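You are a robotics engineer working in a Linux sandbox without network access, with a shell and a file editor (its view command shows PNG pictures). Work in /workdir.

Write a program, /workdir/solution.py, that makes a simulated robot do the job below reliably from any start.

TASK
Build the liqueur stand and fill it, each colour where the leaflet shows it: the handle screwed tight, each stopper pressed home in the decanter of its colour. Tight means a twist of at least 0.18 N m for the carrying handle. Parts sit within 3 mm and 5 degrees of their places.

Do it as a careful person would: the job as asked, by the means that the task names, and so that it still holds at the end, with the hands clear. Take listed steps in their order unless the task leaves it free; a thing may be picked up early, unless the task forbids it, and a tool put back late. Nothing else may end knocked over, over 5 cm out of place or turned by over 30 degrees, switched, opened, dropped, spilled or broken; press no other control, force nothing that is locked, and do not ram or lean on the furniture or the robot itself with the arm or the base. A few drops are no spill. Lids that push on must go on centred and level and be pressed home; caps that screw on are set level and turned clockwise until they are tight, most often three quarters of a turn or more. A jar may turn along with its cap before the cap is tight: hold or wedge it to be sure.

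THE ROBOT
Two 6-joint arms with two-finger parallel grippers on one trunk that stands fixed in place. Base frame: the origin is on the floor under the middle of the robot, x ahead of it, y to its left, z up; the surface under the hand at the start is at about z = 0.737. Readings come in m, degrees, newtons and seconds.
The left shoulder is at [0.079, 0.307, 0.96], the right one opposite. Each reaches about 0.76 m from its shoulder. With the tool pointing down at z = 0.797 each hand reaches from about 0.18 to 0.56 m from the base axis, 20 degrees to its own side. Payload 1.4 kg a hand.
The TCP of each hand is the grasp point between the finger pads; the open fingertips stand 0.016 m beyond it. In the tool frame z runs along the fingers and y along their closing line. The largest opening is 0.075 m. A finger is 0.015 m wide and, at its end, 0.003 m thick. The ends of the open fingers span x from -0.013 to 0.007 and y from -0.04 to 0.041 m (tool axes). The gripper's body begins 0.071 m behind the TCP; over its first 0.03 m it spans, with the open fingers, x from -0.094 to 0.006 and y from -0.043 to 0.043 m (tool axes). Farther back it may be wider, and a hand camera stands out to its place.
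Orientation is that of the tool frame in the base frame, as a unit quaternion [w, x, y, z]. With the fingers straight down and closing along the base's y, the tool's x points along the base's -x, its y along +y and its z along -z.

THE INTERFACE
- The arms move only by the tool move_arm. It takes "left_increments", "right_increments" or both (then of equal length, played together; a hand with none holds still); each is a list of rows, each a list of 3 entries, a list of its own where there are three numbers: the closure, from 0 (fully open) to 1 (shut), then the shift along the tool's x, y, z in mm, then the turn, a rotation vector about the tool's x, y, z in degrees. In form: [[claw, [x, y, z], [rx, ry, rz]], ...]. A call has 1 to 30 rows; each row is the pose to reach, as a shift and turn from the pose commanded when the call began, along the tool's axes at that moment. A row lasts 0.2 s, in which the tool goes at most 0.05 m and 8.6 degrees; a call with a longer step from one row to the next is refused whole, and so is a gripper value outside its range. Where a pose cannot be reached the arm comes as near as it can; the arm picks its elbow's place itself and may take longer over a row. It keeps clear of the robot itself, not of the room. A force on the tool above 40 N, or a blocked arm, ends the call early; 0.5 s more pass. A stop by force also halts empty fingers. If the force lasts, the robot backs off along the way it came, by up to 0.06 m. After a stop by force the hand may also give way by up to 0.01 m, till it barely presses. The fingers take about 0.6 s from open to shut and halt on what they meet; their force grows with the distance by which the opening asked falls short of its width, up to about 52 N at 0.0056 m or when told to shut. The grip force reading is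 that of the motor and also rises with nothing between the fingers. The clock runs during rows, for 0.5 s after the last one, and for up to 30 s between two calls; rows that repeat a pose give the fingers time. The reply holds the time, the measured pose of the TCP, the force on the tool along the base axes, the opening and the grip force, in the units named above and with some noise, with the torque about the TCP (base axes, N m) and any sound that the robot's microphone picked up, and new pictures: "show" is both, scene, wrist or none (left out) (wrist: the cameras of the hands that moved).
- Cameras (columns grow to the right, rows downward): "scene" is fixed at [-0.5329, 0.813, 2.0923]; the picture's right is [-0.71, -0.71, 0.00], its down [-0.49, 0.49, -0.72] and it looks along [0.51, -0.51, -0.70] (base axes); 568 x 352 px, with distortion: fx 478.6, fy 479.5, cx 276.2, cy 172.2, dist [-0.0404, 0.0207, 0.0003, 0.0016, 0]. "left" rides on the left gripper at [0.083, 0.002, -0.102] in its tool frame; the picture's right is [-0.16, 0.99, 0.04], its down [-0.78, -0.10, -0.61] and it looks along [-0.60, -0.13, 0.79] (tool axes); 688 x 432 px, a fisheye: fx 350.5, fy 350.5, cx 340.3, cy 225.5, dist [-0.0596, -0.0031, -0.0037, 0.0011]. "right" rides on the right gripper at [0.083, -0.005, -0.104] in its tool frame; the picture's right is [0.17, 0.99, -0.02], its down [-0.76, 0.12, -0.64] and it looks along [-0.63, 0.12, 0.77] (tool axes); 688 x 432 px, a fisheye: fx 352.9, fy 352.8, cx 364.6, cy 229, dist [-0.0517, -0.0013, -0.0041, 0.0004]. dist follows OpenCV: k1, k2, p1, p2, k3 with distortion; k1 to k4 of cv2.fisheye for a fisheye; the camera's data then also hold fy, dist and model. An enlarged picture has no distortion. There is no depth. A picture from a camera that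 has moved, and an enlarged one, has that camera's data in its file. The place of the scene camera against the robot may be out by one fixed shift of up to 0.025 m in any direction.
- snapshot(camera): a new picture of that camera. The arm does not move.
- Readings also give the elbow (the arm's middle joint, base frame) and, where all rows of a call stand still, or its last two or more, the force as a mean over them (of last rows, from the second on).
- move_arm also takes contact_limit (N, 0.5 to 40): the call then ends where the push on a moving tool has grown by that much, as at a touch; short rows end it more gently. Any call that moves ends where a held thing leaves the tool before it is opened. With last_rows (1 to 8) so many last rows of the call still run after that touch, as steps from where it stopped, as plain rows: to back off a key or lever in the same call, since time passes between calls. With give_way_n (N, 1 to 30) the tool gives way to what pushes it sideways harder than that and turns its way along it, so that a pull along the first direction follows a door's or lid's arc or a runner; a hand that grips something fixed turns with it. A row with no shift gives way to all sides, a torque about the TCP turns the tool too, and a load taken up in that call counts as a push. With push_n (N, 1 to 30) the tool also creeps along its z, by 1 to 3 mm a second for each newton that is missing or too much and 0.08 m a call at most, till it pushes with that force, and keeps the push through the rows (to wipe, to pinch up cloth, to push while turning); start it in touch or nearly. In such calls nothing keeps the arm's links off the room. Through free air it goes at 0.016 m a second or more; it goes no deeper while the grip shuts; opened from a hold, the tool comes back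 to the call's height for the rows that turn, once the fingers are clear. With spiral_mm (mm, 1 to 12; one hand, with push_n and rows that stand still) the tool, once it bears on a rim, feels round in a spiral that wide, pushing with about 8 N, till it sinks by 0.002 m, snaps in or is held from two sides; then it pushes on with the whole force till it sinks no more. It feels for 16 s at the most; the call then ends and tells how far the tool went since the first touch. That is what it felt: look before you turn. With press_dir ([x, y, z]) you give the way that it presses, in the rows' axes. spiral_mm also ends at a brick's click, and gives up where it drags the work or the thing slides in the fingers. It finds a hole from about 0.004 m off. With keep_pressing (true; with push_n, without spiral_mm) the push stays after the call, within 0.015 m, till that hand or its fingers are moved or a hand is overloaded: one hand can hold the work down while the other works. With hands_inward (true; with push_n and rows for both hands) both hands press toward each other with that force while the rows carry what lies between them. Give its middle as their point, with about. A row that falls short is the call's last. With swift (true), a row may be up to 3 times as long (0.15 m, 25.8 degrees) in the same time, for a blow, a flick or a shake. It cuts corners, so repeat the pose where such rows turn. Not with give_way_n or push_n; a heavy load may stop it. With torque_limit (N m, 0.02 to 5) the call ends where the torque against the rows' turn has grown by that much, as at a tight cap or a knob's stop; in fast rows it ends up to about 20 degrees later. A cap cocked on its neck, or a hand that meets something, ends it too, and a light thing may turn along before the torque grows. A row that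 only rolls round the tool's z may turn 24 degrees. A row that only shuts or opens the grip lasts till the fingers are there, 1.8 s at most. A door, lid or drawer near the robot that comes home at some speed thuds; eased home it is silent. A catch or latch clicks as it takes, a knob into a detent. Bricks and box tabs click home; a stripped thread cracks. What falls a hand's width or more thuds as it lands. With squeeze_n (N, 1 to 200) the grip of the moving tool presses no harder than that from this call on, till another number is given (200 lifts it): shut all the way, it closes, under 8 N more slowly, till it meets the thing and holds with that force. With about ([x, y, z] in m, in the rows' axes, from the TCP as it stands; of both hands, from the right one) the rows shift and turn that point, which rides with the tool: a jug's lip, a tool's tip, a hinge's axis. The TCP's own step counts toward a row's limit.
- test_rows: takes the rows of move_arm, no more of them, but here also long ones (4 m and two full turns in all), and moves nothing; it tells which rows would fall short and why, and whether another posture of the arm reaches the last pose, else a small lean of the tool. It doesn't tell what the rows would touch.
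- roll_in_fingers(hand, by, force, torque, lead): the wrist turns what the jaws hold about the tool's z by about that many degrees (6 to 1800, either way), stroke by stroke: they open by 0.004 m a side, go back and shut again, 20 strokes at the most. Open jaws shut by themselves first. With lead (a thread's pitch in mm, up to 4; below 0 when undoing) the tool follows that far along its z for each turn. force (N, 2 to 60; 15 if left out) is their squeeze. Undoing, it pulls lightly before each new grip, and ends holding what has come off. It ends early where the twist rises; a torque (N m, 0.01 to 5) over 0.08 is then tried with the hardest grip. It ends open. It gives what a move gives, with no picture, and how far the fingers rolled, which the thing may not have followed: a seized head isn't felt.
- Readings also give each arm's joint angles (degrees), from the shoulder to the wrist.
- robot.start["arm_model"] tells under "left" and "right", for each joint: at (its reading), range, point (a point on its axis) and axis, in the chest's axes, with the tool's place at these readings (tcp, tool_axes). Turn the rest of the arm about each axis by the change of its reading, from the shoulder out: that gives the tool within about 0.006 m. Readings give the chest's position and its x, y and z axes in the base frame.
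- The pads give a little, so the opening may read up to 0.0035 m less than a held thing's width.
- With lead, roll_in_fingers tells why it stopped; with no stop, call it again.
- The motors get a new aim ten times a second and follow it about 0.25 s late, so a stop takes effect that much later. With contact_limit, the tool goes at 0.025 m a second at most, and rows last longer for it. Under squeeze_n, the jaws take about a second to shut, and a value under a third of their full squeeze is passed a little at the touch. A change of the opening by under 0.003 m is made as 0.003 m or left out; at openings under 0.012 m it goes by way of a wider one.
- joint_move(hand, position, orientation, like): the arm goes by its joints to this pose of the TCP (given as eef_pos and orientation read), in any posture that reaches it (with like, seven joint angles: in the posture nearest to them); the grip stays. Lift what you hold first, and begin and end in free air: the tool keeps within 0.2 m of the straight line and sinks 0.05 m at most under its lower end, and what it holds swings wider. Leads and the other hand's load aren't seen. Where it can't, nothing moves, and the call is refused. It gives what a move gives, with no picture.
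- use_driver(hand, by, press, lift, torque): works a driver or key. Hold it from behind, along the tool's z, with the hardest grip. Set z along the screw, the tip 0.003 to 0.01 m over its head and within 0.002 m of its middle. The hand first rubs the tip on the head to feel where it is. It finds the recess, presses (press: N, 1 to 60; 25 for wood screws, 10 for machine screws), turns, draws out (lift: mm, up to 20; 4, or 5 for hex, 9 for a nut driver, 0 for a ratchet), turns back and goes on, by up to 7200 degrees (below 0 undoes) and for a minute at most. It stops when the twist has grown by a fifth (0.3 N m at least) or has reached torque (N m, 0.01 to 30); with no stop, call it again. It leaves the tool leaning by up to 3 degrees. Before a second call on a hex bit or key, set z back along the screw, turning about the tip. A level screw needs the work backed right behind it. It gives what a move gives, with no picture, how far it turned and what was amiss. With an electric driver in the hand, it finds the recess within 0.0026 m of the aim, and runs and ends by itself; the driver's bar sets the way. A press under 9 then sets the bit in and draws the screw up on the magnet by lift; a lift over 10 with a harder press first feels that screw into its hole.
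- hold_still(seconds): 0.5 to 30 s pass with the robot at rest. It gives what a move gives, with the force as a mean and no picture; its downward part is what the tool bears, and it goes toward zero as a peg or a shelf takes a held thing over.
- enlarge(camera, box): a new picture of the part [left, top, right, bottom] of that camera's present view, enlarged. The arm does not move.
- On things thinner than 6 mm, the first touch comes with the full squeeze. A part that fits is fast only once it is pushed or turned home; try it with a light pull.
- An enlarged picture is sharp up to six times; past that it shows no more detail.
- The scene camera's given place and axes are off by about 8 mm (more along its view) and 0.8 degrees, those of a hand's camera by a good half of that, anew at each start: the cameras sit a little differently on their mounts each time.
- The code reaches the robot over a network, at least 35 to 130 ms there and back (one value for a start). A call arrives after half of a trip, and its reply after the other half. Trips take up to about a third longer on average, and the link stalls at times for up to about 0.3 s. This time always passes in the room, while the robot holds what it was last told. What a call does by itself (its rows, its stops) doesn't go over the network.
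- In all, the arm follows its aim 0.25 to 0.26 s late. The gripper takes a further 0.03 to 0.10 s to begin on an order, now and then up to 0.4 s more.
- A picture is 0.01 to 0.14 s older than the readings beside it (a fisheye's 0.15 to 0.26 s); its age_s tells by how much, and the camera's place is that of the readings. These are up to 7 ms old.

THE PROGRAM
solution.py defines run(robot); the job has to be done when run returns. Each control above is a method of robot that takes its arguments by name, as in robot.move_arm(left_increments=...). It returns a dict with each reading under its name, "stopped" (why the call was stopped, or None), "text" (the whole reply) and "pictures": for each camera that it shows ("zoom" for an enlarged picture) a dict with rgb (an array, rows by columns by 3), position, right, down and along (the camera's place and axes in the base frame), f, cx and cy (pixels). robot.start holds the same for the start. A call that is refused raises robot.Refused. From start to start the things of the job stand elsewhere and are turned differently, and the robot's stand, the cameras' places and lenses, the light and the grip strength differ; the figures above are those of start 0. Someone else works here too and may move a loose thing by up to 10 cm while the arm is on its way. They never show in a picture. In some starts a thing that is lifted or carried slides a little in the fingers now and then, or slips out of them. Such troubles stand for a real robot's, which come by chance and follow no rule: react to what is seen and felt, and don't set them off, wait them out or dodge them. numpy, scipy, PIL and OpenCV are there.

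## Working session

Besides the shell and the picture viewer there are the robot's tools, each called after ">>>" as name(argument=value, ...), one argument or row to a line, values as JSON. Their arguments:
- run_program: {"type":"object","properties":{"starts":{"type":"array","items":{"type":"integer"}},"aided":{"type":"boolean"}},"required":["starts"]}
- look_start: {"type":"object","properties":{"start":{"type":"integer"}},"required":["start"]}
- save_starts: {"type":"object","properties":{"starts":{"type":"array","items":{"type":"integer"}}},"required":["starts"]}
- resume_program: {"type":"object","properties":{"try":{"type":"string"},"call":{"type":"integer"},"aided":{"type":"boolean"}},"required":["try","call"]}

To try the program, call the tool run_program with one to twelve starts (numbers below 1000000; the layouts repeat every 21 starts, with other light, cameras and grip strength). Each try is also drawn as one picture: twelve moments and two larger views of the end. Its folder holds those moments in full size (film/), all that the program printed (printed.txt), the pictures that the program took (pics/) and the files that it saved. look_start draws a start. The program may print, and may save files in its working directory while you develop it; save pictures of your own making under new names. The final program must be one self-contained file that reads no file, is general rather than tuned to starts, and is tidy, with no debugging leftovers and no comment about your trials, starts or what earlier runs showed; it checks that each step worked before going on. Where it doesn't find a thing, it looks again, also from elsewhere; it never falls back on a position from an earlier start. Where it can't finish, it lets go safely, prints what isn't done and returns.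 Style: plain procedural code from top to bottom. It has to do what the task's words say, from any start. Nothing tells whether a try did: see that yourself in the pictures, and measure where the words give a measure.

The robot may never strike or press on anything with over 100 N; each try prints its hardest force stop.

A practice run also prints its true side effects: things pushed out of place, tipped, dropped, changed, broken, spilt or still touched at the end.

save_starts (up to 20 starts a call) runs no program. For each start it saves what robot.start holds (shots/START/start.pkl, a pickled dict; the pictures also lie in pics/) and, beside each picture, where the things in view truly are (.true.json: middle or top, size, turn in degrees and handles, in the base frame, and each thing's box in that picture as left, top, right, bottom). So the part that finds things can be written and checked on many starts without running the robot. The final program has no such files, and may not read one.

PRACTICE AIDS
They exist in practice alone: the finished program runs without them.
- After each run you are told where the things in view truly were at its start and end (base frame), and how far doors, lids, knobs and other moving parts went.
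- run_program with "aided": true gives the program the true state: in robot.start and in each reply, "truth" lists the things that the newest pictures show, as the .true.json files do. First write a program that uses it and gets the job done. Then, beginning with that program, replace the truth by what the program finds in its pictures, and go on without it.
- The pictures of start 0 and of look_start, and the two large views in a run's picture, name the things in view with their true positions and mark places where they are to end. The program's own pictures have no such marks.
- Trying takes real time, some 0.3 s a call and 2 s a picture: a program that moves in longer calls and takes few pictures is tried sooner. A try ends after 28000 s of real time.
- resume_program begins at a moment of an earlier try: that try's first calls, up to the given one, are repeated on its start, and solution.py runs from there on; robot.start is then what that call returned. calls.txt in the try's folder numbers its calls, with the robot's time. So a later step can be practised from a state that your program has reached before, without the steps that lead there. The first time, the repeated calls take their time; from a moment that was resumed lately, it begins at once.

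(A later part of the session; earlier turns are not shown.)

```bash
cd /workdir && cat src/60_grips.py src/70_handle.py src/75_plan.py
```

```text
# ---------------------------------------------------------------- choosing grips

# Where turned parts are gripped: height in mm, and how much less that place is liked.
GRIP_HEIGHTS = {"pillar": [(27, 0)], "glass": [(48, 0)], "decanter": [(103, 0)], "stopper": [(23, 0)],
                "handle": [(104, 0), (70, 0.3)]}
# How far toward the fingertips the part's axis may lie, in mm, and how much less that is liked.
BITES = [(3, 0), (8, 0.25), (11, 0.7), (13, 1.5)]
SPARE_OPENING = 0.013
HOVER = 0.04
LEAD_IN = 0.022


def width_at(kind, height):
    heights, radii = sized(PROFILE[kind]).T
    return 2 * np.interp(height, heights, radii)


def plate_webs():
    """The strips between the plate's four inner holes that the fingers can span: where they touch."""
    holes = [(np.array([x, y], float), r) for x, y, r in HOLES["plate"] if r > 10 and x * y == 0]
    return [(a + unit(b - a) * r, b + unit(a - b) * s, min(r, s) < 20)
            for (a, r), (b, s) in itertools.permutations(holes, 2) if length(a - b) - r - s < 60]


def grips_of(kind):
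    """All grips on a kind of thing: the tool's pose in its frame, its width there, the opening, a cost."""
    grips = []
    if kind == "plate":
        for (a, b, narrow), tilt in itertools.product(plate_webs(), np.arange(-10, 51, 10) * DEG):
            slope = 1 / (np.sin(tilt) + np.cos(tilt))
            inside = MM * np.array([7 - 10 * slope, 0, 26 - 10 * (slope + 1 / np.cos(tilt))])
            axes = about(2, np.arctan2(*(b - a) * [-1, 1])) @ about(1, np.pi - tilt)
            width = sized(length(b - a)) + (3 + 1.5 * narrow) * MM
            grips.append((pose(sized([*(a + b) / 2, 2.5]), axes) @ pose(-inside), width, min(width + 0.011, WIDEST),
                          0.6 * narrow + abs(tilt - 20 * DEG)))
    else:
        for (height, cost), (bite, more), tilt in itertools.product(GRIP_HEIGHTS[kind], BITES, np.arange(-135, 136, 7.5) * DEG):
            width = width_at(kind, sized(height))
            grips.append((pose(sized([0, 0, height]), about(1, np.pi - tilt)) @ pose((0, 0, -bite * MM)), width,
                          width_at(kind, sized(GRIP_HEIGHTS[kind][0][0])) + SPARE_OPENING, cost + more))
    return dict(zip(("T", "width", "opening", "cost"), map(np.array, zip(*grips))))


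def some_grips(grips, which):
    return {key: values[which] for key, values in grips.items()}


def spins_of(kind):
    """The turns about its own axis that leave a thing as it is."""
    return pose(axes=about(2, np.arange(0, 360, 180 if kind == "plate" else 10) * DEG))


def rate_tools(hand, tools, openings, thing, T, rise):
    """What it costs to have the tool at these poses round a thing at T, and to rise from there."""
    cost = np.full(len(tools), np.inf)
    low = over_table(placed_balls(tools, hand_balls(hand, openings)))
    index = np.flatnonzero(low > 0.5 * MM)
    q = joints_for(hand, tools[index])
    index, q = index[leeway(q) > DEG], q[leeway(q) > DEG]
    spare = np.minimum(leeway(q), leeway(joints_for(hand, shifted(tools[index], UP * rise))) + DEG)
    balls = arm_balls(hand, q, openings[index], loaded=False)
    gap = np.where(spare > DEG, np.minimum(3 * low[index], 0.014), 0.0)
    # The plate's rest is open in the middle, where the plate is gripped.
    others, itself = obstacles(thing, *known("rest") * (thing["kind"] == "plate")), [dict(thing, T=T)]
    for up in np.linspace(0, rise, 3):
        alive = gap > MM
        raised = balls[alive] + [0, 0, up, 0]
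        gap[alive] = np.minimum.reduce([gap[alive], clearance(raised, others, 0.014), 5 * clearance(raised, itself, 0.003)])
    ease = np.maximum([gap / MM, spare / DEG], 0)
    risk = (1.5 * np.exp(-ease / 6) + 4 * np.exp(-ease / 1.5)).sum(0)
    cost[index] = np.where(gap > MM, risk, np.inf)
    return cost + 0.6 * (1 + tools[:, 2, 2]) + 4 * tools[:, 2, 1] ** 2


def rate_grips(hand, thing, T, grips, rise=HOVER):
    """For each grip on a thing at pose T: the cost and the tool's pose at the best turn about its axis."""
    tools = T @ spins_of(thing["kind"]) @ grips["T"][:, None]
    openings = np.repeat(grips["opening"], tools.shape[1])
    cost = rate_tools(hand, tools.reshape(-1, 4, 4), openings, thing, T, rise).reshape(tools.shape[:2])
    return cost.min(1), tools[np.arange(len(tools)), cost.argmin(1)]


# ---------------------------------------------------------------- picking up and putting in
# A place is a pose "at" in the frame of a "host", with the "depth" by which the thing sinks into it.

def pose_of(place, lift=0.0):
    return shifted(place["host"]["T"] @ place["at"], UP * lift)


def carried(kind, old, new):
    """The least motion that takes a thing from one pose to another, leaving out turns that change nothing."""
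    if kind in SLAB:
        new = min(new @ spins_of(kind), key=lambda T: abs(wrap(yaw_of(T) - yaw_of(old))))
        return new @ inverse(old)
    return pose(new[:3, 3], align(old[:3, 2], new[:3, 2])) @ pose(-old[:3, 3])


def measure_in_hand(hand):
    """Find how the held thing sits in the fingers; it may have slid or swung between the pads."""
    thing, tool = arms[hand]["held"], tool_pose(hand)
    view, before, best = look_at(hand, thing, 6 * MM), thing["T"], None
    for swing, doubt in [(0, 2)] + [(angle, 9) for angle in (0, 4, -4, 9, -9, 16, -16, 26, -26)]:
        thing["T"] = tool @ pose(axes=about(1, swing * DEG)) @ thing["in hand"]
        found = best_fit(view, thing, (2, 6, 2, doubt + 1, 1, doubt + 1), doubt * MM, tool[:3, :3])
        if matches(found, best["match"] + 0.04 if best else 0.4):
            best = found
        if matches(best, 0.62):
            break
    thing["T"] = best["T"] if best else before
    thing["in hand"] = inverse(tool) @ thing["T"]
    return bool(best)


def measure_stand(hand, part, doubt):
    """Look at the base or the plate and correct the pose of all that is mounted."""
    view = look_at(hand, part, 0.0)
    found = view and fit(view, part, (0.15, 0.15, 0.4 * doubt / MM, doubt / MM, doubt / MM, 0.6), doubt)
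    if matches(found, 0.4):
        change = found["T"] @ inverse(part["T"])
        for thing in world["things"]:
            if thing.get("mounted"):
                moved = change @ thing["T"]
                thing["T"] = pose(moved[:3, 3], about(2, yaw_of(moved)))
    return matches(found, 0.4)


def measure_host(hand, host, doubt):
    return host["kind"] == "table" or (measure_stand if host["kind"] in SLAB else measure)(hand, host, doubt)


def rise(hand, height=HOVER):
    """Go straight up, as far as the joints allow."""
    tools = shifted(tool_pose(hand), np.outer(np.linspace(height, 0, 9), UP))
    return glide(hand, tools[np.argmax(leeway(joints_for(hand, tools)) > 0)])


def let_go(hand, opening):
    arm = arms[hand]
    del arm["held"]["in hand"]
    arm["held"] = None
    set_fingers(hand, opening, 2)


def has_dropped(hand):
    """Whether the held thing is gone from the fingers; if so, it will be searched for."""
    thing = arms[hand]["held"]
    if thing and not still_holds(hand):
        let_go(hand, 0.03)
        forget(thing)
    return not arms[hand]["held"]


def pick(hand, thing, tool, width, opening):
    """Take a thing with the tool at about that pose and lift it. Tells whether it is held."""
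    arm, planned = arms[hand], thing["T"]
    park(OTHER[hand])
    arm["opening"] = opening
    if not travel(hand, joints_for(hand, shifted(tool, UP * HOVER))):
        return False
    scan(hand, middle_of(thing), 0.16)
    if not (is_known(thing) and measure(hand, thing, 10 * MM, flip=True)):
        forget(thing)
        return False
    goal = carried(thing["kind"], planned, thing["T"]) @ tool
    if length(as_nudge(inverse(tool) @ goal) / np.repeat([0.4, 0.02], 3)) > 1:
        return False
    if np.isinf(rate_tools(hand, goal[None], np.array([opening]), thing, thing["T"], 0.02)[0]):
        return False
    reached = settle(hand, shifted(goal, UP * HOVER), 2.5 * MM) and settle(hand, shifted(goal, UP * 3 * MM), 2.5 * MM)
    if reached and measure(hand, thing, 2 * MM):
        goal = carried(thing["kind"], planned, thing["T"]) @ tool
    if not (reached and settle(hand, goal, 0.7 * MM)):
        rise(hand)
        return False
    play(hand, [arm["aim"]] * 4, [width + 4 * MM, width, 0, 0])
    arm["held"], thing["in hand"] = thing, inverse(tool_pose(hand)) @ thing["T"]
    if not -7 * MM < arm["width"] - width < 4 * MM:
        let_go(hand, opening)
    rise(hand)
    return not has_dropped(hand) and (measure_in_hand(hand) or True)


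def grip_now(hand):
    arm = arms[hand]
    return {"T": inverse(arm["held"]["in hand"])[None], "opening": np.array([arm["release"]]), "cost": np.zeros(1)}


def lead_in(hand, place):
    """Carry the held thing over a place and lower it in. Tells whether it went down."""
    arm = arms[hand]
    thing, depth = arm["held"], place["depth"]
    cost, tools = rate_grips(hand, thing, pose_of(place), grip_now(hand), depth + LEAD_IN)
    planned = tools[0] @ thing["in hand"]

    def tool_for(lift):
        return carried(thing["kind"], tools[0] @ thing["in hand"], pose_of(place, lift)) @ tools[0]

    def lift_now():
        return thing["T"][2, 3] - pose_of(place)[2, 3]

    if np.isinf(cost[0]) or not travel(hand, joints_for(hand, tool_for(depth + LEAD_IN))):
        return False
    for _ in range(3):
        for lift, doubt, tolerance in ((5, 4, 1.0), (2, 1, 0.4))[:1 + (depth > 0)]:
            if has_dropped(hand):
                return False
            measure_in_hand(hand)
            if not measure_host(hand, place["host"], doubt * MM) and not measure_host(hand, place["host"], 0.015):
                return False
            if not settle(hand, tool_for(depth + lift * MM), tolerance * MM, thing["in hand"][:3, 3]):
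                return False
        for lift in [depth - 6 * MM, depth - 13 * MM][:int(depth / 8 / MM)] + [-2 * MM]:
            blocked = glide(hand, tool_for(lift), 0.08) or lift_now() > max(lift, place.get("proud", 0)) + 3.5 * MM
            if blocked:
                break
        if has_dropped(hand):
            return False
        if not blocked:
            return True
        glide(hand, tool_for(depth + 5 * MM))
    return False


def sits_in(hand, thing, place):
    """Look at a thing that was let go, from elsewhere too if need be. Tells whether it is in its place."""
    sides = []
    for _ in range(3):
        view = look_at(hand, thing, 6 * MM)
        fits = []
        for start in (thing["T"], carried(thing["kind"], thing["T"], pose_of(place)) @ thing["T"]):
            thing["T"] = start
            fits.append(best_fit(view, thing, (1.5, 1.5, 5, 1, 1, 3), 0, np.eye(3)))
        found = max(filter(None, fits), key=lambda found: found["match"], default=None)
        if matches(found):
            thing["T"] = found["T"]
            off = inverse(pose_of(place)) @ thing["T"]
            return length(off[:2, 3]) < 3 * MM and off[2, 3] < place.get("proud", 0) + 2.5 * MM and off[2, 2] > np.cos(6 * DEG)
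        sides.append(unit(tool_pose(hand)[:3, :3] @ [0.5, 0, -1]))
        go_and_see(hand, middle_of(thing), 0.06, 0.25, UP, sides)
    forget(thing)
    return False


# ---------------------------------------------------------------- planning the moves

TABLE = {"kind": "table", "T": pose()}
EASY = 3.5
RELAY_COST = 1.2


def place_costs(thing, place, grips):
    return {hand: rate_grips(hand, thing, pose_of(place), grips, place["depth"] + LEAD_IN)[0] for hand in SIDE}


def best_grip(thing, T, grips, costs):
    """The cheapest way to hold a thing at T, given what each hand's grips cost at the move's other end."""
    best = {"cost": np.inf}
    for hand, cost in costs.items():
        usable = some_grips(dict(grips, cost=grips["cost"] + cost), np.isfinite(cost))
        if len(usable["cost"]):
            here, tools = rate_grips(hand, thing, T, usable)
            i = np.argmin(here + usable["cost"])
            if here[i] + usable["cost"][i] < best["cost"]:
                best = dict(some_grips(usable, i), cost=here[i] + usable["cost"][i], hand=hand, thing=thing, tool=tools[i])
    return best


def spare_places(thing, count):
    """Some places on bare table where a thing could be set down for a while."""
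    kind, chance = thing["kind"], world["chance"]
    sure = cv2.erode(np.uint8(world["bare"] > 0), np.ones((3, 3), np.uint8)) > 0
    cells = world["cells"][sure]
    room = clearance(np.append(cells + UP * 0.01, 0 * cells[:, :1], axis=1)[:, None], obstacles(thing), 0.2)
    places = []
    for _ in range(count):
        lying = kind in ("stopper", "pillar") or (kind == "handle" and chance.random() < 0.5)
        needed = 0.15 if kind == "plate" else 0.025 + (height_of(kind) / 2 if lying else radius_of(kind))
        odds = (room > needed) * np.exp(-(length((cells[:, :2] - (0.42, 0)) / (0.18, 0.35))) ** 2)
        if odds.any():
            T = shifted(resting_poses(kind, lying, 24)[chance.integers(24)], chance.choice(cells, p=odds / odds.sum()))
            places.append({"host": TABLE, "at": T, "depth": 0.0})
    return places


def plan_move(things, place, holes):
    """The best first move that brings one of the things to a place: straight there, or by way of a stop."""
    grips = grips_of(things[0]["kind"])
    there = place_costs(things[0], place, grips)
    moves = [dict(best_grip(thing, thing["T"], grips, there), to=place) for thing in things]
    for count in (12, 24, 48):
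        if min(move["cost"] for move in moves) > EASY * count / 12:
            stops = holes * (count == 12) + spare_places(things[0], count)
            onward = [best_grip(things[0], pose_of(stop), grips, there)["cost"] for stop in stops]
            for thing in things:
                here = {hand: rate_grips(hand, thing, thing["T"], grips)[0] for hand in SIDE}
                for stop, cost in zip(stops, onward):
                    if cost + RELAY_COST < min(move["cost"] for move in moves):
                        move = best_grip(thing, pose_of(stop), grips, here)
                        if np.isfinite(move["cost"]):
                            grip = {"T": move["T"][None], "opening": move["opening"][None]}
                            tool = rate_grips(move["hand"], thing, thing["T"], grip)[1][0]
                            moves.append(dict(move, cost=move["cost"] + cost + RELAY_COST, tool=tool, to=stop))
    return min(moves, key=lambda move: move["cost"])


def set_aside(hand):
    """Put the held thing down on the table."""
    thing = arms[hand]["held"]
    places = spare_places(thing, 30)
    costs = [rate_grips(hand, thing, pose_of(place), grip_now(hand))[0][0] for place in places]
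    for i in np.argsort(costs)[:4]:
        if not has_dropped(hand) and lead_in(hand, places[i]):
            let_go(hand, arms[hand]["release"])
            rise(hand)


def bring(kind, colour, place, holes=()):
    """Get a thing of that kind and colour into a place, trying again as need be. Returns it, or None."""
    for _ in range(10):
        take_stock([kind])
        things = [t for t in loose_things() if t["kind"] == kind and colour in (None, t["colour"])]
        move = things and plan_move(things, place, list(holes))
        if not move or np.isinf(move["cost"]):
            return None
        hand, thing = move["hand"], move["thing"]
        arms[hand]["release"] = move["opening"]
        if not pick(hand, thing, move["tool"], move["width"], move["opening"]):
            continue
        if lead_in(hand, move["to"]):
            let_go(hand, move["opening"])
            rise(hand)
            if sits_in(hand, thing, move["to"]) and move["to"] is place:
                thing["mounted"] = True
                return thing
        elif not has_dropped(hand):
            set_aside(hand)
            if arms[hand]["held"]:
                return None
    return None
```

```bash
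cd /workdir && cat src/80_fasten.py src/90_run.py dev/mk.sh dev/x7.py dev/shim.py dev/sim.py
```

```text
# ---------------------------------------------------------------- screwing the handle tight

KNOB_OPENING = 0.046
TIGHT_TORQUE = 0.36
LAST_TURN = 15 * DEG


def best_stroke(handle):
    """The hand, its first pose and its clockwise angle for the easiest long turn of the knob."""
    grips, step, best = grips_of("handle"), 7.5 * DEG, (np.inf, None, None, 0)
    grips = some_grips(grips, (grips["cost"] < 0.29) & (grips["T"][:, 0, 2] > -0.3))
    for hand, grip in itertools.product(SIDE, grips["T"]):
        tools = pose(handle["T"][:3, 3], about(2, -step * np.arange(48))) @ grip
        cost = np.tile(rate_tools(hand, tools, np.full(48, KNOB_OPENING), handle, handle["T"], 0.035), 2)
        for first, count in itertools.product(range(48), range(5, 25)):
            total = cost[first:first + count + 1].max() + 36 / (count - 2)
            if total < best[0]:
                best = (total, hand, tools[first], count * step - LAST_TURN)
    return best[1:]


def swing(hand, start, knob, angles, **options):
    """Take the tool clockwise round the upright through the knob, from pose start through the angles."""
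    return play(hand, joints_for(hand, pose(knob, about(2, -angles)) @ pose(-knob) @ start), **options)


def handle_gap(hand, handle, plate):
    """How far the handle's foot is above the plate, or None if the handle isn't seen on its stud."""
    measure_stand(hand, plate, 4 * MM) or measure_stand(hand, plate, 0.015)
    found = best_fit(look_at(hand, handle), handle, (1, 1, 15, 1.5, 1.5, 3), 0, np.eye(3))
    if not matches(found, 0.4):
        return None
    handle["T"] = found["T"]
    return handle["T"][2, 3] - plate["T"][2, 3] - height_of("plate")


def tighten(hand, knob, idle):
    """Turn on in small steps until the twist shows that the handle is tight. Returns the greatest twist."""
    start, twist = tool_at(hand, arms[hand]["aim"]), 0.0
    for angle in np.linspace(0, LAST_TURN, 7)[1:]:
        if twist < TIGHT_TORQUE:
            swing(hand, start, knob, np.array([angle - DEG, angle, angle]))
            twist = max(twist, arms[hand]["torque"][2] - idle)
    return twist


def screw_in(handle, plate):
    """Turn the handle down its stud, stroke by stroke. Tells whether it ended tight."""
    hand, tool, span = best_stroke(handle)
    if not hand:
        return False
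    arm, idle, tight = arms[hand], [], False
    park(OTHER[hand])
    arm["opening"] = KNOB_OPENING
    pinch = to_local(tool, handle["T"][:3, 3] + UP * sized(GRIP_HEIGHTS["handle"][0][0]))
    if not travel(hand, joints_for(hand, shifted(tool, UP * 0.035))):
        return False
    for _ in range(int(2700 * DEG / span)):
        gap = handle_gap(hand, handle, plate)
        if gap is None or (tight and gap < 1.5 * MM):
            break
        knob = np.append(plate["T"][:2, 3], handle["T"][2, 3] + sized(GRIP_HEIGHTS["handle"][0][0]))
        tool = shifted(tool, knob - to_world(tool, pinch))
        if not settle(hand, tool, MM):
            break
        play(hand, [arm["aim"]] * 3, [0.036, 0.03, 0])
        pressed, angles = shifted(tool, -UP * 3 * MM), np.linspace(0, span, int(span / (4 * DEG)) + 2)
        stopped = swing(hand, pressed, knob, angles[1:], torque_limit=0.22)
        if stopped:
            tight = tighten(hand, knob, np.median(idle or [0.05])) > 0.24
        else:
            idle.append(arm["torque"][2])
        set_fingers(hand, KNOB_OPENING, 2)
        turned = -turn_vector(tool_at(hand, arm["aim"])[:3, :3] @ tool[:3, :3].T)[2]
        swing(hand, tool, knob, np.linspace(turned, 0, int(abs(turned) / (7 * DEG)) + 2))
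    rise(hand)
    return tight and gap is not None and gap < 1.5 * MM


# ---------------------------------------------------------------- the job

def hole(host, spot, seat, entry, proud=0.0):
    return {"host": host, "at": pose(sized([*spot, seat])), "depth": float(sized(entry - seat)), "proud": proud * MM}


def far_first(base, spots):
    return sorted(spots, key=lambda spot: -to_world(base["T"], sized([*spot, 0]))[0])


def get_bearings():
    """Calibrate the arms, find all things and read the leaflet. Returns the base and the plan."""
    world["things"] = [{"kind": "unknown", "T": pose(), "rough": True, "box": [(near, -0.9, 0), (1.0, 0.9, TABLE_HEIGHT + high)]}
                       for near, high in ((0.2, 0.13), (0.7, 0.3))]
    base, hand = find_base()
    if not (base and calibrate(hand, base) and calibrate(OTHER[hand], base)):
        return None, None
    base["mounted"] = True
    world["things"].append(base)
    world["cells"] = plane_grid((0.2, -0.85), (0.92, 0.95), 0.03, world["table"])
    world.update(unseen=nearness(middle_of(base), 0.55), bare=np.zeros(world["cells"].shape[:2]))
    if not take_stock(set(STOCK) - {"rack"}):
        return base, None
    world["things"] = [thing for thing in world["things"] if thing["kind"] != "unknown"]
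    return base, find_front(base) and known("leaflet")[0]["plan"]


#!/bin/sh
cd /workdir; cat src/*.py dev/shim.py "$@" > solution.py; python3 -m py_compile solution.py && wc -l solution.py
_swing,_gap,_lead=swing,handle_gap,lead_in
def swing(h,*a,**k):
    r=_swing(h,*a,**k);log('  swing',round(np.degrees(a[2][-1])),arms[h]['force'],arms[h]['torque'],arms[h]['width']);return r
def handle_gap(h,H,p):
    DEV['fitlog']=0;r=_gap(h,H,p);DEV['fitlog']=1;log('  gap',r and round(r*1000,2),_short(p['T']),round(np.degrees(yaw_of(p['T'])),1));return r
def lead_in(h,place):
    r=_lead(h,place)
    if r and place['host']['kind']=='decanter':
        checkpoint('stopper in');T=tool_at(h,arms[h]['aim']);S=arms[h]['held']
        for z in range(0,16,3):
            if glide(h,shifted(T,-UP*z*MM),.1): break
            DEV['fitlog']=0;measure_in_hand(h);measure(h,place['host'],.002);DEV['fitlog']=1;log('STOPPER',(inverse(pose_of(place))@S['T'])[:3,3]*1000,[(t['name'][-7:],t['foot_top_z']) for t in DEV.get('truth',[]) if length(np.array(t['centre'][:2])-S['T'][:2,3])<.03])
        glide(h,T)
    return r
def main(robot):
    wake_up(robot);DEV['fitlog']=0
    base,plan=get_bearings();inventory();log(plan);checkpoint('bearings');DEV['fitlog']=1
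    print('bearings',round(DEV['clock']),missing(),len(world['things']),plan and ''.join(c[0] for c in plan.values()),'yaw',round(np.degrees(yaw_of(base['T']))))
    if not plan: return
    holes=[hole(base,c,10.3,22.3) for c in far_first(base,CORNERS)]
    while holes:
        if not bring('pillar',None,holes.pop(0),holes): return print('pillar failed')
    plate=bring('plate',None,hole(base,(0,0),49.5,66.8))
    if not plate: return print('plate failed')
    H=bring('handle',None,hole(plate,(0,0),8.5,17.3,2))
    if not H: return print('handle failed')
    checkpoint('handle on')
    if not screw_in(H,plate): return print('screw failed')
    for s in far_first(base,BACK_ROW)+far_first(base,FRONT_ROW):
        if not bring('glass',plan[s],hole(plate,s,-27.2,5)): return print('glass failed')
    D=[]
    for s in far_first(base,MIDDLE_ROW):
        D.append(bring('decanter',plan[s],hole(plate,s,-27.2,5)))
        if not D[-1]: return print('decanter failed')
    for d in D:
        if not bring('stopper',d['colour'],hole(d,(0,0),103,118,10)): return print('stopper failed')
    checkpoint('end')
# ======== dev instrumentation
import time, pickle, os, sys, traceback
np.set_printoptions(precision=2,suppress=True,linewidth=220)
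DEV={'clock':0,'n':0,'t0':time.time(),'fits':[],'views':[],'log':open('log.txt','w'),'depth':0}
def log(*a):
    print(f"[{DEV['n']:4d} {DEV.get('clock',0):6.1f} {time.time()-DEV['t0']:5.0f}]"+' '*DEV['depth'],*a,file=DEV['log'],flush=True)
class Spy:
    def __init__(s,robot): s.r=robot;s.start=robot.start;s.Refused=robot.Refused
    def __getattr__(s,name):
        def f(**k):
            r=getattr(s.r,name)(**k);DEV['n']+=1;DEV['clock']=r.get('clock',DEV.get('clock',0));DEV['r']=r
            if r.get('truth'): DEV['truth']=r['truth']
            if r.get('stopped') or 'sound' in r.get('text','').lower() or 'heard' in r.get('text','').lower() or set(k)&{'push_n','torque_limit','contact_limit'}:
                log('REPLY',{a:b for a,b in k.items() if 'incr' not in a},' / '.join(l for l in r['text'].split('\n') if not l.startswith(('left_','right_','chest','clock')))[:500])
            return r
        return f
def _short(x):
    if isinstance(x,dict): return x.get('kind','view' if 'rgb' in x else 'dict')+(str(x.get('colour') or '')) if 'count' not in x else f"match {x['match']:.2f}/{x['count']}"
    if isinstance(x,np.ndarray): return str(x[:3,3]*1000) if x.shape==(4,4) else str(x) if x.size<8 else f'arr{x.shape}'
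    if isinstance(x,float): return f'{x:.4g}'
    if isinstance(x,(list,tuple)): return '('+','.join(_short(y) for y in x[:8])+')'
    return str(x)[:60]
def trace(*names):
    for name in names:
        if name not in globals(): continue
        def w(*a,_f=globals()[name],_n=name,**k):
            log('>',_n,*map(_short,a));DEV['depth']+=1;t=time.process_time()
            try: r=_f(*a,**k)
            finally: DEV['depth']-=1
            log('<',_n,_short(r),f'cpu {time.process_time()-t:.1f}');return r
        globals()[name]=w
_look,_fit,_glide,_adjust=look,fit,glide,adjust_arms
def bare(t): return {k:v for k,v in t.items() if k in('kind','T','box','rough','colour','opening','mounted')}
def look(hand,*a,**k):
    v=_look(hand,*a,**k)
    if v: v['n']=DEV['n'];DEV['views'].append(dict({k:x for k,x in v.items() if k not in('rgb','cache')},by=sys._getframe(1).f_code.co_name,scale=world['scale'],table=world['table'],things=[bare(t) for t in world['things']]))
    return v
def fit(view,thing,*a,**k):
    f=_fit(view,thing,*a,**k)
    if f:
        fr=sys._getframe(1)
        while fr.f_code.co_name in('best_fit','resting_fit','<genexpr>','<listcomp>','w'): fr=fr.f_back
        c=f['centre'];d=((f['T']@c)[:3,3]-(thing['T']@c)[:3,3])*1000
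        DEV['fits'].append(dict(n=view['n'],kind=thing['kind'],T0=thing['T'],T=f['T'],X=f['X'],match=f['match'],by=fr.f_code.co_name,pix=project(view,to_world(f['X'],seen_outline(view,thing,f['X'],7)[0])).astype(np.float32)))
        if DEV.get('fitlog',1) and fr.f_code.co_name not in('scan','discover'): log('  fit',fr.f_code.co_name,thing['kind'],f"{f['match']:.2f}/{f['count']}",'d',d,'axis',np.degrees(f['T'][:3,2]),'foot',(f['T'][:3,3]-[0,0,world['table']])*1000)
    return f
def glide(hand,T,*a,**k):
    T0=tool_pose(hand);r=_glide(hand,T,*a,**k);N=tool_pose(hand)
    log('  glide',hand[0],(T[:3,3]-T0[:3,3])*1000,'miss',(N[:3,3]-T[:3,3])*1000,np.degrees(turn_vector(N[:3,:3]@T[:3,:3].T)),'F',arms[hand]['force'],arms[hand]['torque'],'w',round(arms[hand]['width']*1000,1),r or '')
    return r
def adjust_arms():
    m=_adjust();log('  adjust',m[-12:].round(1),round(world['scale']*244,1),round(world['table'],4));return m
def checkpoint(name):
    w={k:v for k,v in world.items() if k not in('robot','views')}
    pickle.dump((w,{h:{k:v for k,v in a.items() if k!='lens'}|{'lens':dict(a['lens'],rgb=np.zeros((432,688,0)))} for h,a in arms.items()},DEV['n']),open(f"ck_{DEV['n']}.pkl",'wb'));log('CHECKPOINT',name,DEV['n'])
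def restore(robot,path):
    w,a,n=pickle.load(open(path,'rb'));world.update(w,robot=robot);arms.update(a);DEV['n']=n
def finish():
    pickle.dump((DEV['views'],DEV['fits']),open('fits.pkl','wb'));log('END cpu',time.process_time())
def truth_things(tr,base):
    out=[]
    for t in tr:
        k=t['name'].split()[-1];th={'kind':k};a=np.radians(t['yaw'])
        if k in SLAB: th['T']=pose([*t['centre'][:2],t['foot_top_z'][0]],about(2,a))
        elif t['tilt']<45: th['T']=pose([*t['centre'][:2],t['foot_top_z'][0]])
        else:
            R=about(2,a+(np.pi if k=='stopper' else 0))@about(1,np.pi/2);th['T']=pose([*t['centre'][:2],t['foot_top_z'][0]+radius_of(k)],R)@pose((0,0,-height_of(k)/2))
        out.append(th)
    B=[t for t in out if t['kind']=='base'][0]['T'];C=pose(base['T'][:3,3],about(2,wrap(yaw_of(base['T'])-yaw_of(B),np.pi)*.3))@pose(-B[:3,3])
    return [dict(t,T=C@t['T']) for t in out if t['kind']!='base']
def inventory():
    for t in world['things']: log('  have',t['kind'],t.get('colour'),middle_of(t)*1000,'up' if upright(t) else 'lying',round(t.get('match',0),2))
_plan=plan_move
def plan_move(*a):
    checkpoint('plan '+a[0][0]['kind']);t=time.process_time();m=_plan(*a)
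    log('PLAN',a[0][0]['kind'],round(m['cost'],2),m.get('hand'),'direct' if m['to'] is a[1] else 'RELAY '+m['to']['host']['kind'],_short(m.get('tool')),m['tool'][:3,2] if 'tool' in m else '','to',_short(pose_of(m['to'])),f'cpu {time.process_time()-t:.0f}');return m
trace('find_base','calibrate','pick','lead_in','sits_in','forget','take_stock','scan','read_plan','find_front','set_aside','bring','screw_in','press_home')
_travel=travel
def travel(h,q):
    t=time.process_time();r=_travel(h,q)
    if not r or time.process_time()-t>5: log('  TRAVEL',h,r,f'cpu {time.process_time()-t:.0f}')
    return r
def run(robot):
    try: main(Spy(robot))
    except Exception: log(traceback.format_exc());print('CRASH',traceback.format_exc().strip().split('\n')[-1])
    finally: finish()
# logic-only dry run from a 'bearings' checkpoint: perception is faked, motion is ideal
import sys,glob,os,re,pickle
args=sys.argv[1:]
src=open('/workdir/solution.py').read();os.makedirs('/tmp/sim%d'%os.getpid(),exist_ok=True);os.chdir('/tmp/sim%d'%os.getpid())
exec(compile(src,'/workdir/solution.py','exec'))
class Fake:
    class Refused(Exception): pass
    def __init__(s): s.start={};s.clock=0;s.turn=0
    def init(s): s.T={h:SHOULDER[h]@link_frames(arms[h]['aim'])[-1] for h in SIDE};s.w={h:.075 for h in SIDE}
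    def reply(s,stop=None):
        r={'stopped':stop,'clock':s.clock,'text':''}
        for h in SIDE:
            q=Rotation.from_matrix(s.T[h][:3,:3]).as_quat()
            r.update({h+'_eef_pos':s.T[h][:3,3],h+'_orientation':np.roll(q,1),h+'_gripper_width':s.w[h] or DEV.get('w',0),h+'_wrist_force':[0,0,0],h+'_torque':[0,0,.45*(s.turn>1300)]})
        return r
    def move_arm(s,left_increments=None,right_increments=None,**k):
        stop=None
        for h,rows in(('left',left_increments),('right',right_increments)):
            if rows:
                A=nudge(np.array([[0]*6]+[list(np.array(r[2])*DEG)+list(np.array(r[1])*MM) for r in rows]));d=as_nudge(inverse(A[:-1])@A[1:])
                assert length(d[:,:3]).max()<8.6*DEG and length(d[:,3:]).max()<.05 and len(rows)<31,d
                lw=leeway(solve_joints(inverse(SHOULDER[h])@s.T[h]@A[1:])).min()
                if lw<-.3*DEG: print('  LIMIT',round(lw/DEG,1),[f.name for f in traceback.extract_stack() if f.name not in('w','f','<module>','run','main','play','move_arm')])
                s.T[h]=s.T[h]@A[-1];s.w[h]=.075*(1-rows[-1][0]);s.clock+=.6+.2*len(rows)
                if 'torque_limit' in k:
                    s.turn+=length(d[:,:3]).sum()/DEG;stop='torque' if s.turn>1300 else None
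                    known('handle')[0]['T'][2,3]=known('plate')[0]['T'][2,3]+height_of('plate')+.004*(s.turn<1300)
        return s.reply(stop)
def look(hand,*a,**k): return place_view({'hand':hand,'q':arms[hand]['q'],'drift':arms[hand]['drift'],'width':.02,'f':500})
def fit(view,thing,*a,**k): return {'T':thing['T'],'X':inverse(view['T'])@thing['T'],'match':.9,'count':100}
def scan(*a,**k): pass
def checkpoint(n): pass
_pm=plan_move
def plan_move(*a):
    m=_pm(*a);DEV['w']=m.get('width',0)-.002;print(a[0][0]['kind'][:3]+('' if m['to'] is a[1] else '>'+m['to']['host']['kind'][0]),round(m['cost'],1),end=' | ',flush=True);return m
def wake_up(r): pass
for r in args:
    d='/workdir/runs/'+r.replace('_','_start');n=re.search(r'CHECKPOINT bearings (\d+)',open(d+'/log.txt').read())[1]
    F=Fake()
    def get_bearings():
        restore(Spy(F),f'{d}/ck_{n}.pkl');F.init();world['views']=[]
        return known('base')[0],known('leaflet')[0].get('plan') or dict(zip(BACK_ROW+FRONT_ROW+MIDDLE_ROW,['pink']*3+['blue']*4+['pink']))
    t=time.time();print(r,end=' ');run(F);print('clock',round(F.clock),'cpu',round(time.time()-t),os.getcwd())
```

```bash
cd /workdir && for s in 0 3 8 13; do echo == $s; tail -n 32 runs/016_start$s/log.txt | cut -c1-190; done
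```

```text
== 0
[ 142  244.7   208]     glide r [ 0.  0. 40.] miss [ 0.07  0.21 -2.77] [ 0.13  0.03 -0.05] F [ 0.8  2.6 -1.7] [0.02 0.02 0.01] w 14.4 
[ 143  244.7   209]     fit measure_in_hand pillar 0.73/261 d [-0.71  0.06 -0.05] axis [-0.3   0.17 57.29] foot [322.14  11.82  36.7 ]
[ 143  244.7   209]  < pick True cpu 1.0
[ 143  244.7   209]  > lead_in right dict
[ 146  252.8   218]     fit measure_in_hand pillar 0.77/259 d [-0.43  0.08  0.27] axis [-0.24 -0.32 57.29] foot [ 527.96 -148.09   44.99]
[ 147  252.8   219]     fit measure_stand base 0.86/220 d [ 0.64  0.47 -0.8 ] axis [ 0.05 -0.12 57.3 ] foot [459.92 -45.98   0.06]
[ 148  254.4   220]     glide r [ -1.86  -1.11 -17.76] miss [-1.27 -0.39 -0.3 ] [-0.03  0.31  0.09] F [-0.8 -0.5  0.7] [0.   0.02 0.06] w 14.4 
[ 149  255.6   221]     glide r [1.27 0.39 0.3 ] miss [-0.61 -0.24 -1.21] [-0.03  0.3   0.1 ] F [-5.4 -1.6 -0.4] [ 0.03 -0.02  0.01] w 14.4 
[ 150  256.8   222]     glide r [0.61 0.24 1.21] miss [ 0.   -0.12  0.09] [-0.01 -0.   -0.16] F [4.6 1.3 0. ] [ 0.    0.03 -0.01] w 14.4 
[ 151  256.8   223]     fit measure_in_hand pillar 0.76/250 d [-0.01 -0.15 -0.38] axis [ 0.04  0.01 57.3 ] foot [ 525.94 -149.67   26.94]
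[ 152  256.8   224]     fit measure_stand base 0.85/214 d [-0.35 -1.08  0.13] axis [ 0.12 -0.03 57.3 ] foot [459.5  -47.04   0.19]
[ 153  258.2   225]     glide r [-0.53 -0.85 -2.58] miss [0.43 0.91 1.18] [-0.01  0.04 -0.22] F [1.3 0.2 1.7] [0.   0.03 0.02] w 14.4 
[ 154  259.4   226]     glide r [-0.43 -0.91 -1.18] miss [-0.96  0.63 -1.18] [-0.06  0.19 -0.18] F [ 2.9  1.9 -0.4] [ 0.    0.03 -0.01] w 14.4 
[ 155  260.6   227]     glide r [ 0.96 -0.63  1.18] miss [-0.72 -1.17 -2.49] [-0.04  0.1   0.17] F [ 0.2  0.7 -2.3] [ 0.01  0.   -0.02] w 14.4 
[ 156  261.7   228]     glide r [0.72 1.17 2.49] miss [ 1.3  -0.73 -0.54] [ 0.05 -0.27  0.14] F [ 2.9  1.3 -2.2] [0.03 0.   0.03] w 14.4 
[ 157  262.9   229]     glide r [-1.3   0.73  0.54] miss [ 0.95 -0.65  2.07] [ 0.14 -0.24  0.09] F [-6.5 -1.4  0.1] [ 0.02 -0.03  0.01] w 14.4 
[ 158  264.5   230]     glide r [ -0.95   0.65 -10.07] miss [-0.16 -0.33  2.78] [ 0.01 -0.05  0.2 ] F [ 0.4 -1.1  0.8] [0.01 0.   0.01] w 14.4 
[ 159  266.0   232]     glide r [  0.16   0.33 -10.71] miss [-0.42  0.39  2.88] [0.03 0.02 0.24] F [ 1.3 -0.7  0.7] [0.03 0.01 0.01] w 14.4 
[ 159  266.0   232]  < lead_in True cpu 0.5
[ 161  268.6   233]    glide r [ 0.  0. 40.] miss [0.21 0.95 0.01] [ 0.04 -0.21  0.  ] F [ 1.1 -0.9 -1.8] [0.02 0.03 0.  ] w 28.3 
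[ 161  268.6   233]  > sits_in right pillarbrass dict
[ 162  268.6   234]     fit sits_in pillar 0.08/428 d [0.23 0.15 0.4 ] axis [ 0.29  0.14 57.29] foot [ 525.12 -150.03   11.71]
[ 162  268.6   234]     fit sits_in pillar 0.78/427 d [1.11 1.52 0.94] axis [-0.03 -0.16 57.3 ] foot [ 526.56 -148.93   11.37]
[ 162  268.6   234]  < sits_in True cpu 0.2
[ 162  268.6   234] < bring pillarbrass cpu 1.9
[ 162  268.6   234] > bring pillar None dict (dict)
[ 162  268.6   234]  > take_stock (pillar)
[ 162  268.6   234]  < take_stock True cpu 0.0
[ 162  268.6   234]  CHECKPOINT plan pillar 162
[ 162  268.6   235]  PLAN pillar inf None direct None  to [393.56  56.43 750.52] cpu 1
[ 162  268.6   235] < bring None cpu 0.7
[ 162  268.6   235] END cpu 21.369524412
== 3
[ 234  333.2   312]     glide l [-0.66  0.9  -1.65] miss [ 0.41 -0.59  1.11] [-0.06  0.06 -0.18] F [-0.2  0.5  0. ] [ 0.06  0.04 -0.02] w 36.5 
[ 235  334.4   313]     glide l [-0.41  0.59 -1.11] miss [-0.38  0.83 -2.31] [0.03 0.11 0.2 ] F [ 4.9 -5.2 -1.9] [ 0.09  0.08 -0.07] w 36.5 
[ 236  335.6   314]     glide l [ 0.38 -0.83  2.31] miss [-0.39  0.35 -1.47] [-0.09  0.02  0.2 ] F [ 1.3 -0.3 -3. ] [ 0.02  0.06 -0.06] w 36.5 
[ 237  336.8   315]     glide l [ 0.39 -0.35  1.47] miss [ 0.61 -0.9   2.59] [-0.06  0.01  0.12] F [-4.5  4.4 -1.1] [0.03 0.02 0.01] w 36.5 
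[ 238  338.4   316]     glide l [ -0.61   0.9  -10.59] miss [ 0.42 -0.56  3.66] [0.04 0.11 0.18] F [-1.   0.7  1.6] [ 0.02  0.09 -0.03] w 36.5 
[ 239  339.6   317]     glide l [-0.42  0.56  7.34] miss [-0.12 -0.33  0.19] [0.02 0.07 0.05] F [-4.7  4.9 -2.2] [-0.02  0.01  0.03] w 36.5 
[ 240  339.6   318]     fit measure_in_hand plate 0.72/304 d [0.16 0.26 0.2 ] axis [ 0.04  0.06 57.3 ] foot [ 515.89 -115.44   71.7 ]
[ 241  339.6   319]     fit measure_stand base 0.59/64 d [ 0.34  0.42 -0.06] axis [ 0.    0.07 57.3 ] foot [ 516.18 -115.01    0.21]
[ 242  339.6   320]     fit measure_in_hand plate 0.72/306 d [ 0.   -0.01  0.12] axis [ 0.03  0.05 57.3 ] foot [ 515.9  -115.45   71.82]
[ 243  339.6   321]     fit measure_stand base 0.55/68 d [0.03 0.1  0.06] axis [ 0.05  0.03 57.3 ] foot [ 516.17 -114.93    0.27]
[ 244  341.6   322]     glide l [ 0.31  0.55 -3.45] miss [-0.3  -0.58  2.18] [-0.13 -0.06  0.08] F [ 2.4 -2.1 -1.3] [0.06 0.07 0.03] w 36.5 
[ 245  342.8   323]     glide l [ 0.3   0.58 -2.18] miss [ 0.08 -0.1   0.99] [-0.12 -0.07  0.09] F [ 1.3 -1.9 -0.1] [0.04 0.07 0.01] w 36.5 
[ 246  344.0   324]     glide l [-0.08  0.1  -0.99] miss [0.54 0.09 0.44] [ 0.1  -0.12 -0.15] F [-2.6  2.6 -1.2] [0.03 0.03 0.  ] w 36.5 
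[ 247  345.2   325]     glide l [-0.54 -0.09 -0.44] miss [-0.06  0.6  -0.57] [ 0.15 -0.04 -0.14] F [ 1.4 -0.8 -0.6] [0.04 0.04 0.03] w 36.5 
[ 248  346.4   326]     glide l [ 0.06 -0.6   0.57] miss [ 0.52 -0.43  0.56] [ 0.04 -0.05 -0.3 ] F [-2.7  2.5 -1.2] [ 0.03  0.04 -0.01] w 36.5 
[ 249  348.0   327]     glide l [-0.52  0.43 -8.56] miss [0.12 0.18 0.75] [ 0.06 -0.02 -0.19] F [-0.5 -0.6  1.2] [ 0.07  0.05 -0.01] w 36.5 
[ 250  349.6   329]     glide l [-0.12 -0.18 -7.75] miss [0.37 0.22 0.09] [ 0.21  0.1  -0.19] F [-3.4  3.3 -0.9] [0.07 0.02 0.02] w 36.5 
[ 251  351.0   331]     glide l [-0.37 -0.22 -6.2 ] miss [ 0.54 -0.37  1.34] [ 0.04  0.01 -0.12] F [ 4.  -4.1  1.3] [0.09 0.18 0.01] w 36.5 
[ 251  351.0   331]  < lead_in True cpu 0.8
[ 253  354.0   334]    glide l [ 0.  0. 40.] miss [ 1.41 -2.37 -0.75] [-0.31 -0.25 -0.11] F [ 0.5  0.  -1.8] [ 0.05 -0.08 -0.02] w 50.6 
[ 253  354.0   334]  > sits_in left platewood dict
[ 254  354.0   334]     fit sits_in plate 0.74/306 d [-0.17 -0.27  0.45] axis [ 0.01 -0.07 57.3 ] foot [ 516.48 -115.63   49.01]
[ 254  354.0   334]     fit sits_in plate 0.74/307 d [ 0.31 -0.7  -0.23] axis [ 0.02 -0.08 57.3 ] foot [ 516.48 -115.62   49.01]
[ 254  354.0   334]  < sits_in True cpu 0.1
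[ 254  354.0   334] < bring platewood cpu 2.1
[ 254  354.0   334] > bring handle None dict
[ 254  354.0   334]  > take_stock (handle)
[ 254  354.0   334]  < take_stock True cpu 0.0
[ 254  354.0   334]  CHECKPOINT plan handle 254
[ 254  354.0   343]  PLAN handle inf None direct None  to [ 516.48 -115.64  806.28] cpu 8
[ 254  354.0   343] < bring None cpu 8.2
[ 254  354.0   343] END cpu 34.089264502
== 8
[ 680 1067.8  1155]  > take_stock (decanter)
[ 681 1074.2  1158]   > scan right [ 0.8  -0.46  0.74] 0.25
[ 683 1074.2  1160]      fit measure glass 0.23/92 d [-6.32  1.96 -0.25] axis [  7.14 -56.85  -0.23] foot [1041.63 -397.35   20.46]
[ 683 1074.2  1160]      fit measure glass 0.22/121 d [ -4.61 -13.52  -0.12] axis [-7.16 56.85  0.25] foot [1050.51 -469.81   20.35]
[ 683 1074.2  1160]    > forget glasspink
[ 683 1074.2  1160]    < forget None cpu 0.0
[ 684 1074.2  1163]   < scan None cpu 2.0
[ 684 1074.2  1163]  < take_stock True cpu 2.1
[ 684 1074.2  1163]  CHECKPOINT plan decanter 684
[ 684 1074.2  1163]  PLAN decanter 2.81 right direct [ 796.94 -485.79  852.25] [ 0.95 -0.28 -0.14] to [ 423.23 -109.58  768.03] cpu 0
[ 684 1074.2  1163]  > pick right decanterblue [ 796.94 -485.79  852.25] 0.02318 0.03618
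[ 685 1081.3  1166]   > scan right [ 0.81 -0.49  0.81] 0.16
[ 687 1081.3  1170]   < scan None cpu 1.5
[ 688 1081.3  1171]     fit measure decanter 0.35/287 d [-4.2  -3.71  0.88] axis [ 0.14 -0.18 57.3 ] foot [ 802.75 -492.4     1.25]
[ 688 1081.3  1171]   > forget decanterblue
[ 688 1081.3  1171]   < forget None cpu 0.0
[ 688 1081.3  1171]  < pick False cpu 1.6
[ 688 1081.3  1171]  > take_stock (decanter)
[ 689 1087.2  1173]   > scan right [ 0.8  -0.49  0.74] 0.25
[ 691 1087.2  1176]   < scan None cpu 1.1
[ 691 1087.2  1176]  < take_stock True cpu 1.2
[ 691 1087.2  1176]  CHECKPOINT plan decanter 691
[ 691 1087.2  1176]  PLAN decanter 2.89 right direct [ 796.45 -487.4   852.22] [ 0.98 -0.16 -0.13] to [ 423.23 -109.58  768.03] cpu 0
[ 691 1087.2  1176]  > pick right decanterblue [ 796.45 -487.4   852.22] 0.02318 0.03618
[ 692 1092.5  1179]   > scan right [ 0.81 -0.49  0.81] 0.16
[ 693 1092.5  1181]   < scan None cpu 1.5
[ 694 1092.5  1183]     fit measure decanter 0.39/286 d [-3.52 -1.43  0.31] axis [ 0.1  -0.08 57.3 ] foot [ 803.43 -490.51    0.68]
[ 694 1092.5  1183]   > forget decanterblue
[ 694 1092.5  1183]   < forget None cpu 0.0
[ 694 1092.5  1183]  < pick False cpu 1.6
[ 694 1092.5  1183] < bring None cpu 32.4
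[ 694 1092.5  1183] END cpu 99.172924787
== 13
[ 701  969.2  1049]  < pick True cpu 1.3
[ 701  969.2  1049]  > lead_in right dict
[ 704  976.4  1058]     fit measure_in_hand decanter 0.65/395 d [-0.3   0.34  0.03] axis [ 1.08 -0.07 57.29] foot [438.88   8.37  79.38]
[ 705  976.4  1059]     fit measure_stand plate 0.84/158 d [-0.9  -0.33  0.21] axis [-0.05  0.02 57.3 ] foot [450.8  -49.06  54.64]
[ 706  978.0  1061]     glide r [  5.79   2.1  -14.33] miss [-0.33 -0.32 -1.29] [ 0.06  0.53 -0.05] F [-1.7 -0.8 -1.3] [0.   0.02 0.  ] w 23.2 
[ 707  979.2  1062]     glide r [0.33 0.32 1.29] miss [ 1.45  0.18 -0.73] [ 0.08 -0.01 -0.12] F [-2.5 -4.5 -3.6] [0.03 0.   0.07] w 23.2 
[ 708  980.4  1064]     glide r [-1.45 -0.18  0.73] miss [ 1.1  -0.07 -0.02] [ 0.06  0.   -0.2 ] F [-2.1 -3.2 -2.8] [0.03 0.02 0.06] w 23.2 
[ 709  981.5  1065]     glide r [-1.1   0.07  0.02] miss [ 0.04  0.27 -0.31] [-0.09  0.17  0.02] F [ 3.1  3.1 -1.7] [0.06 0.01 0.04] w 23.2 
[ 710  981.5  1066]     fit measure_in_hand decanter 0.67/394 d [0.31 0.06 0.3 ] axis [ 0.16  0.08 57.3 ] foot [446.85  10.47  65.04]
[ 711  981.5  1066]     fit measure_stand plate 0.82/163 d [-0.22  1.02  0.55] axis [-0.1  -0.06 57.3 ] foot [450.59 -48.04  55.19]
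[ 712  983.0  1068]     glide r [-0.58  0.69 -2.44] miss [-0.01  0.07  1.53] [-0.13  0.16  0.12] F [ 0.4  0.2 -0.9] [ 0.05  0.05 -0.01] w 23.2 
[ 713  984.1  1069]     glide r [ 0.01 -0.07 -1.53] miss [-0.3  -0.22 -0.56] [-0.43 -0.13 -0.01] F [ 1.8  1.6 -1. ] [-0.02  0.05  0.02] w 23.2 
[ 714  985.3  1070]     glide r [0.3  0.22 0.56] miss [-0.8   0.15 -1.79] [-0.14 -0.19 -0.13] F [ 3.1  4.  -1.8] [-0.03 -0.02 -0.01] w 23.2 
[ 715  986.5  1072]     glide r [ 0.8  -0.15  1.79] miss [0.06 1.85 0.26] [ 0.32 -0.08  0.01] F [-1.3 -1.1 -5.4] [ 0.02 -0.03  0.01] w 23.2 
[ 716  987.6  1073]     glide r [-0.06 -1.85 -0.26] miss [-0.82  0.21 -1.2 ] [0.08 0.01 0.05] F [ 2.8  5.4 -1.5] [-0.02 -0.05  0.  ] w 23.2 
[ 717  989.2  1075]     glide r [ 0.82 -0.21 -6.8 ] miss [-0.85  0.06  1.91] [0.07 0.02 0.04] F [-2.8 -4.3 -2.4] [-0.03  0.03  0.01] w 23.2 
[ 718  990.8  1077]     glide r [ 0.85 -0.06 -8.91] miss [-0.02 -0.46  0.8 ] [ 0.2  -0.16 -0.02] F [-1.8 -3.2 -3.1] [ 0.01 -0.03 -0.03] w 23.2 
[ 719  993.1  1079]     glide r [  0.02   0.46 -24.63] miss [0.89 0.03 1.96] [ 0.16 -0.16  0.06] F [ 0.  -0.5 -0.6] [-0.02  0.01 -0.01] w 23.2 
[ 719  993.1  1079]  < lead_in True cpu 0.9
[ 721  995.9  1082]    glide r [ 0.  0. 40.] miss [1.4  0.31 2.37] [ 0.23 -0.95 -0.11] F [ 1.1  0.6 -1. ] [0.   0.01 0.03] w 37.3 
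[ 721  995.9  1082]  > sits_in right decanterpink dict
[ 722  995.9  1082]     fit sits_in decanter 0.63/473 d [ 0.08  0.85 -0.74] axis [ 0.35 -0.19 57.29] foot [447.28  12.55  25.  ]
[ 722  995.9  1082]     fit sits_in decanter 0.64/474 d [ 1.08  1.02 -0.76] axis [ 0.33 -0.18 57.29] foot [447.29  12.54  25.01]
[ 722  995.9  1082]  < sits_in True cpu 0.1
[ 722  995.9  1082] < bring decanterpink cpu 2.5
[ 722  995.9  1082] > bring stopper blue dict
[ 722  995.9  1082]  > take_stock (stopper)
[ 722  995.9  1082]  < take_stock True cpu 0.0
[ 722  995.9  1082]  CHECKPOINT plan stopper 722
[ 722  995.9  1084]  PLAN stopper inf None direct None  to [ 454.23 -108.16  883.47] cpu 2
[ 722  995.9  1084] < bring None cpu 1.7
[ 722  995.9  1084] END cpu 55.602771357
```

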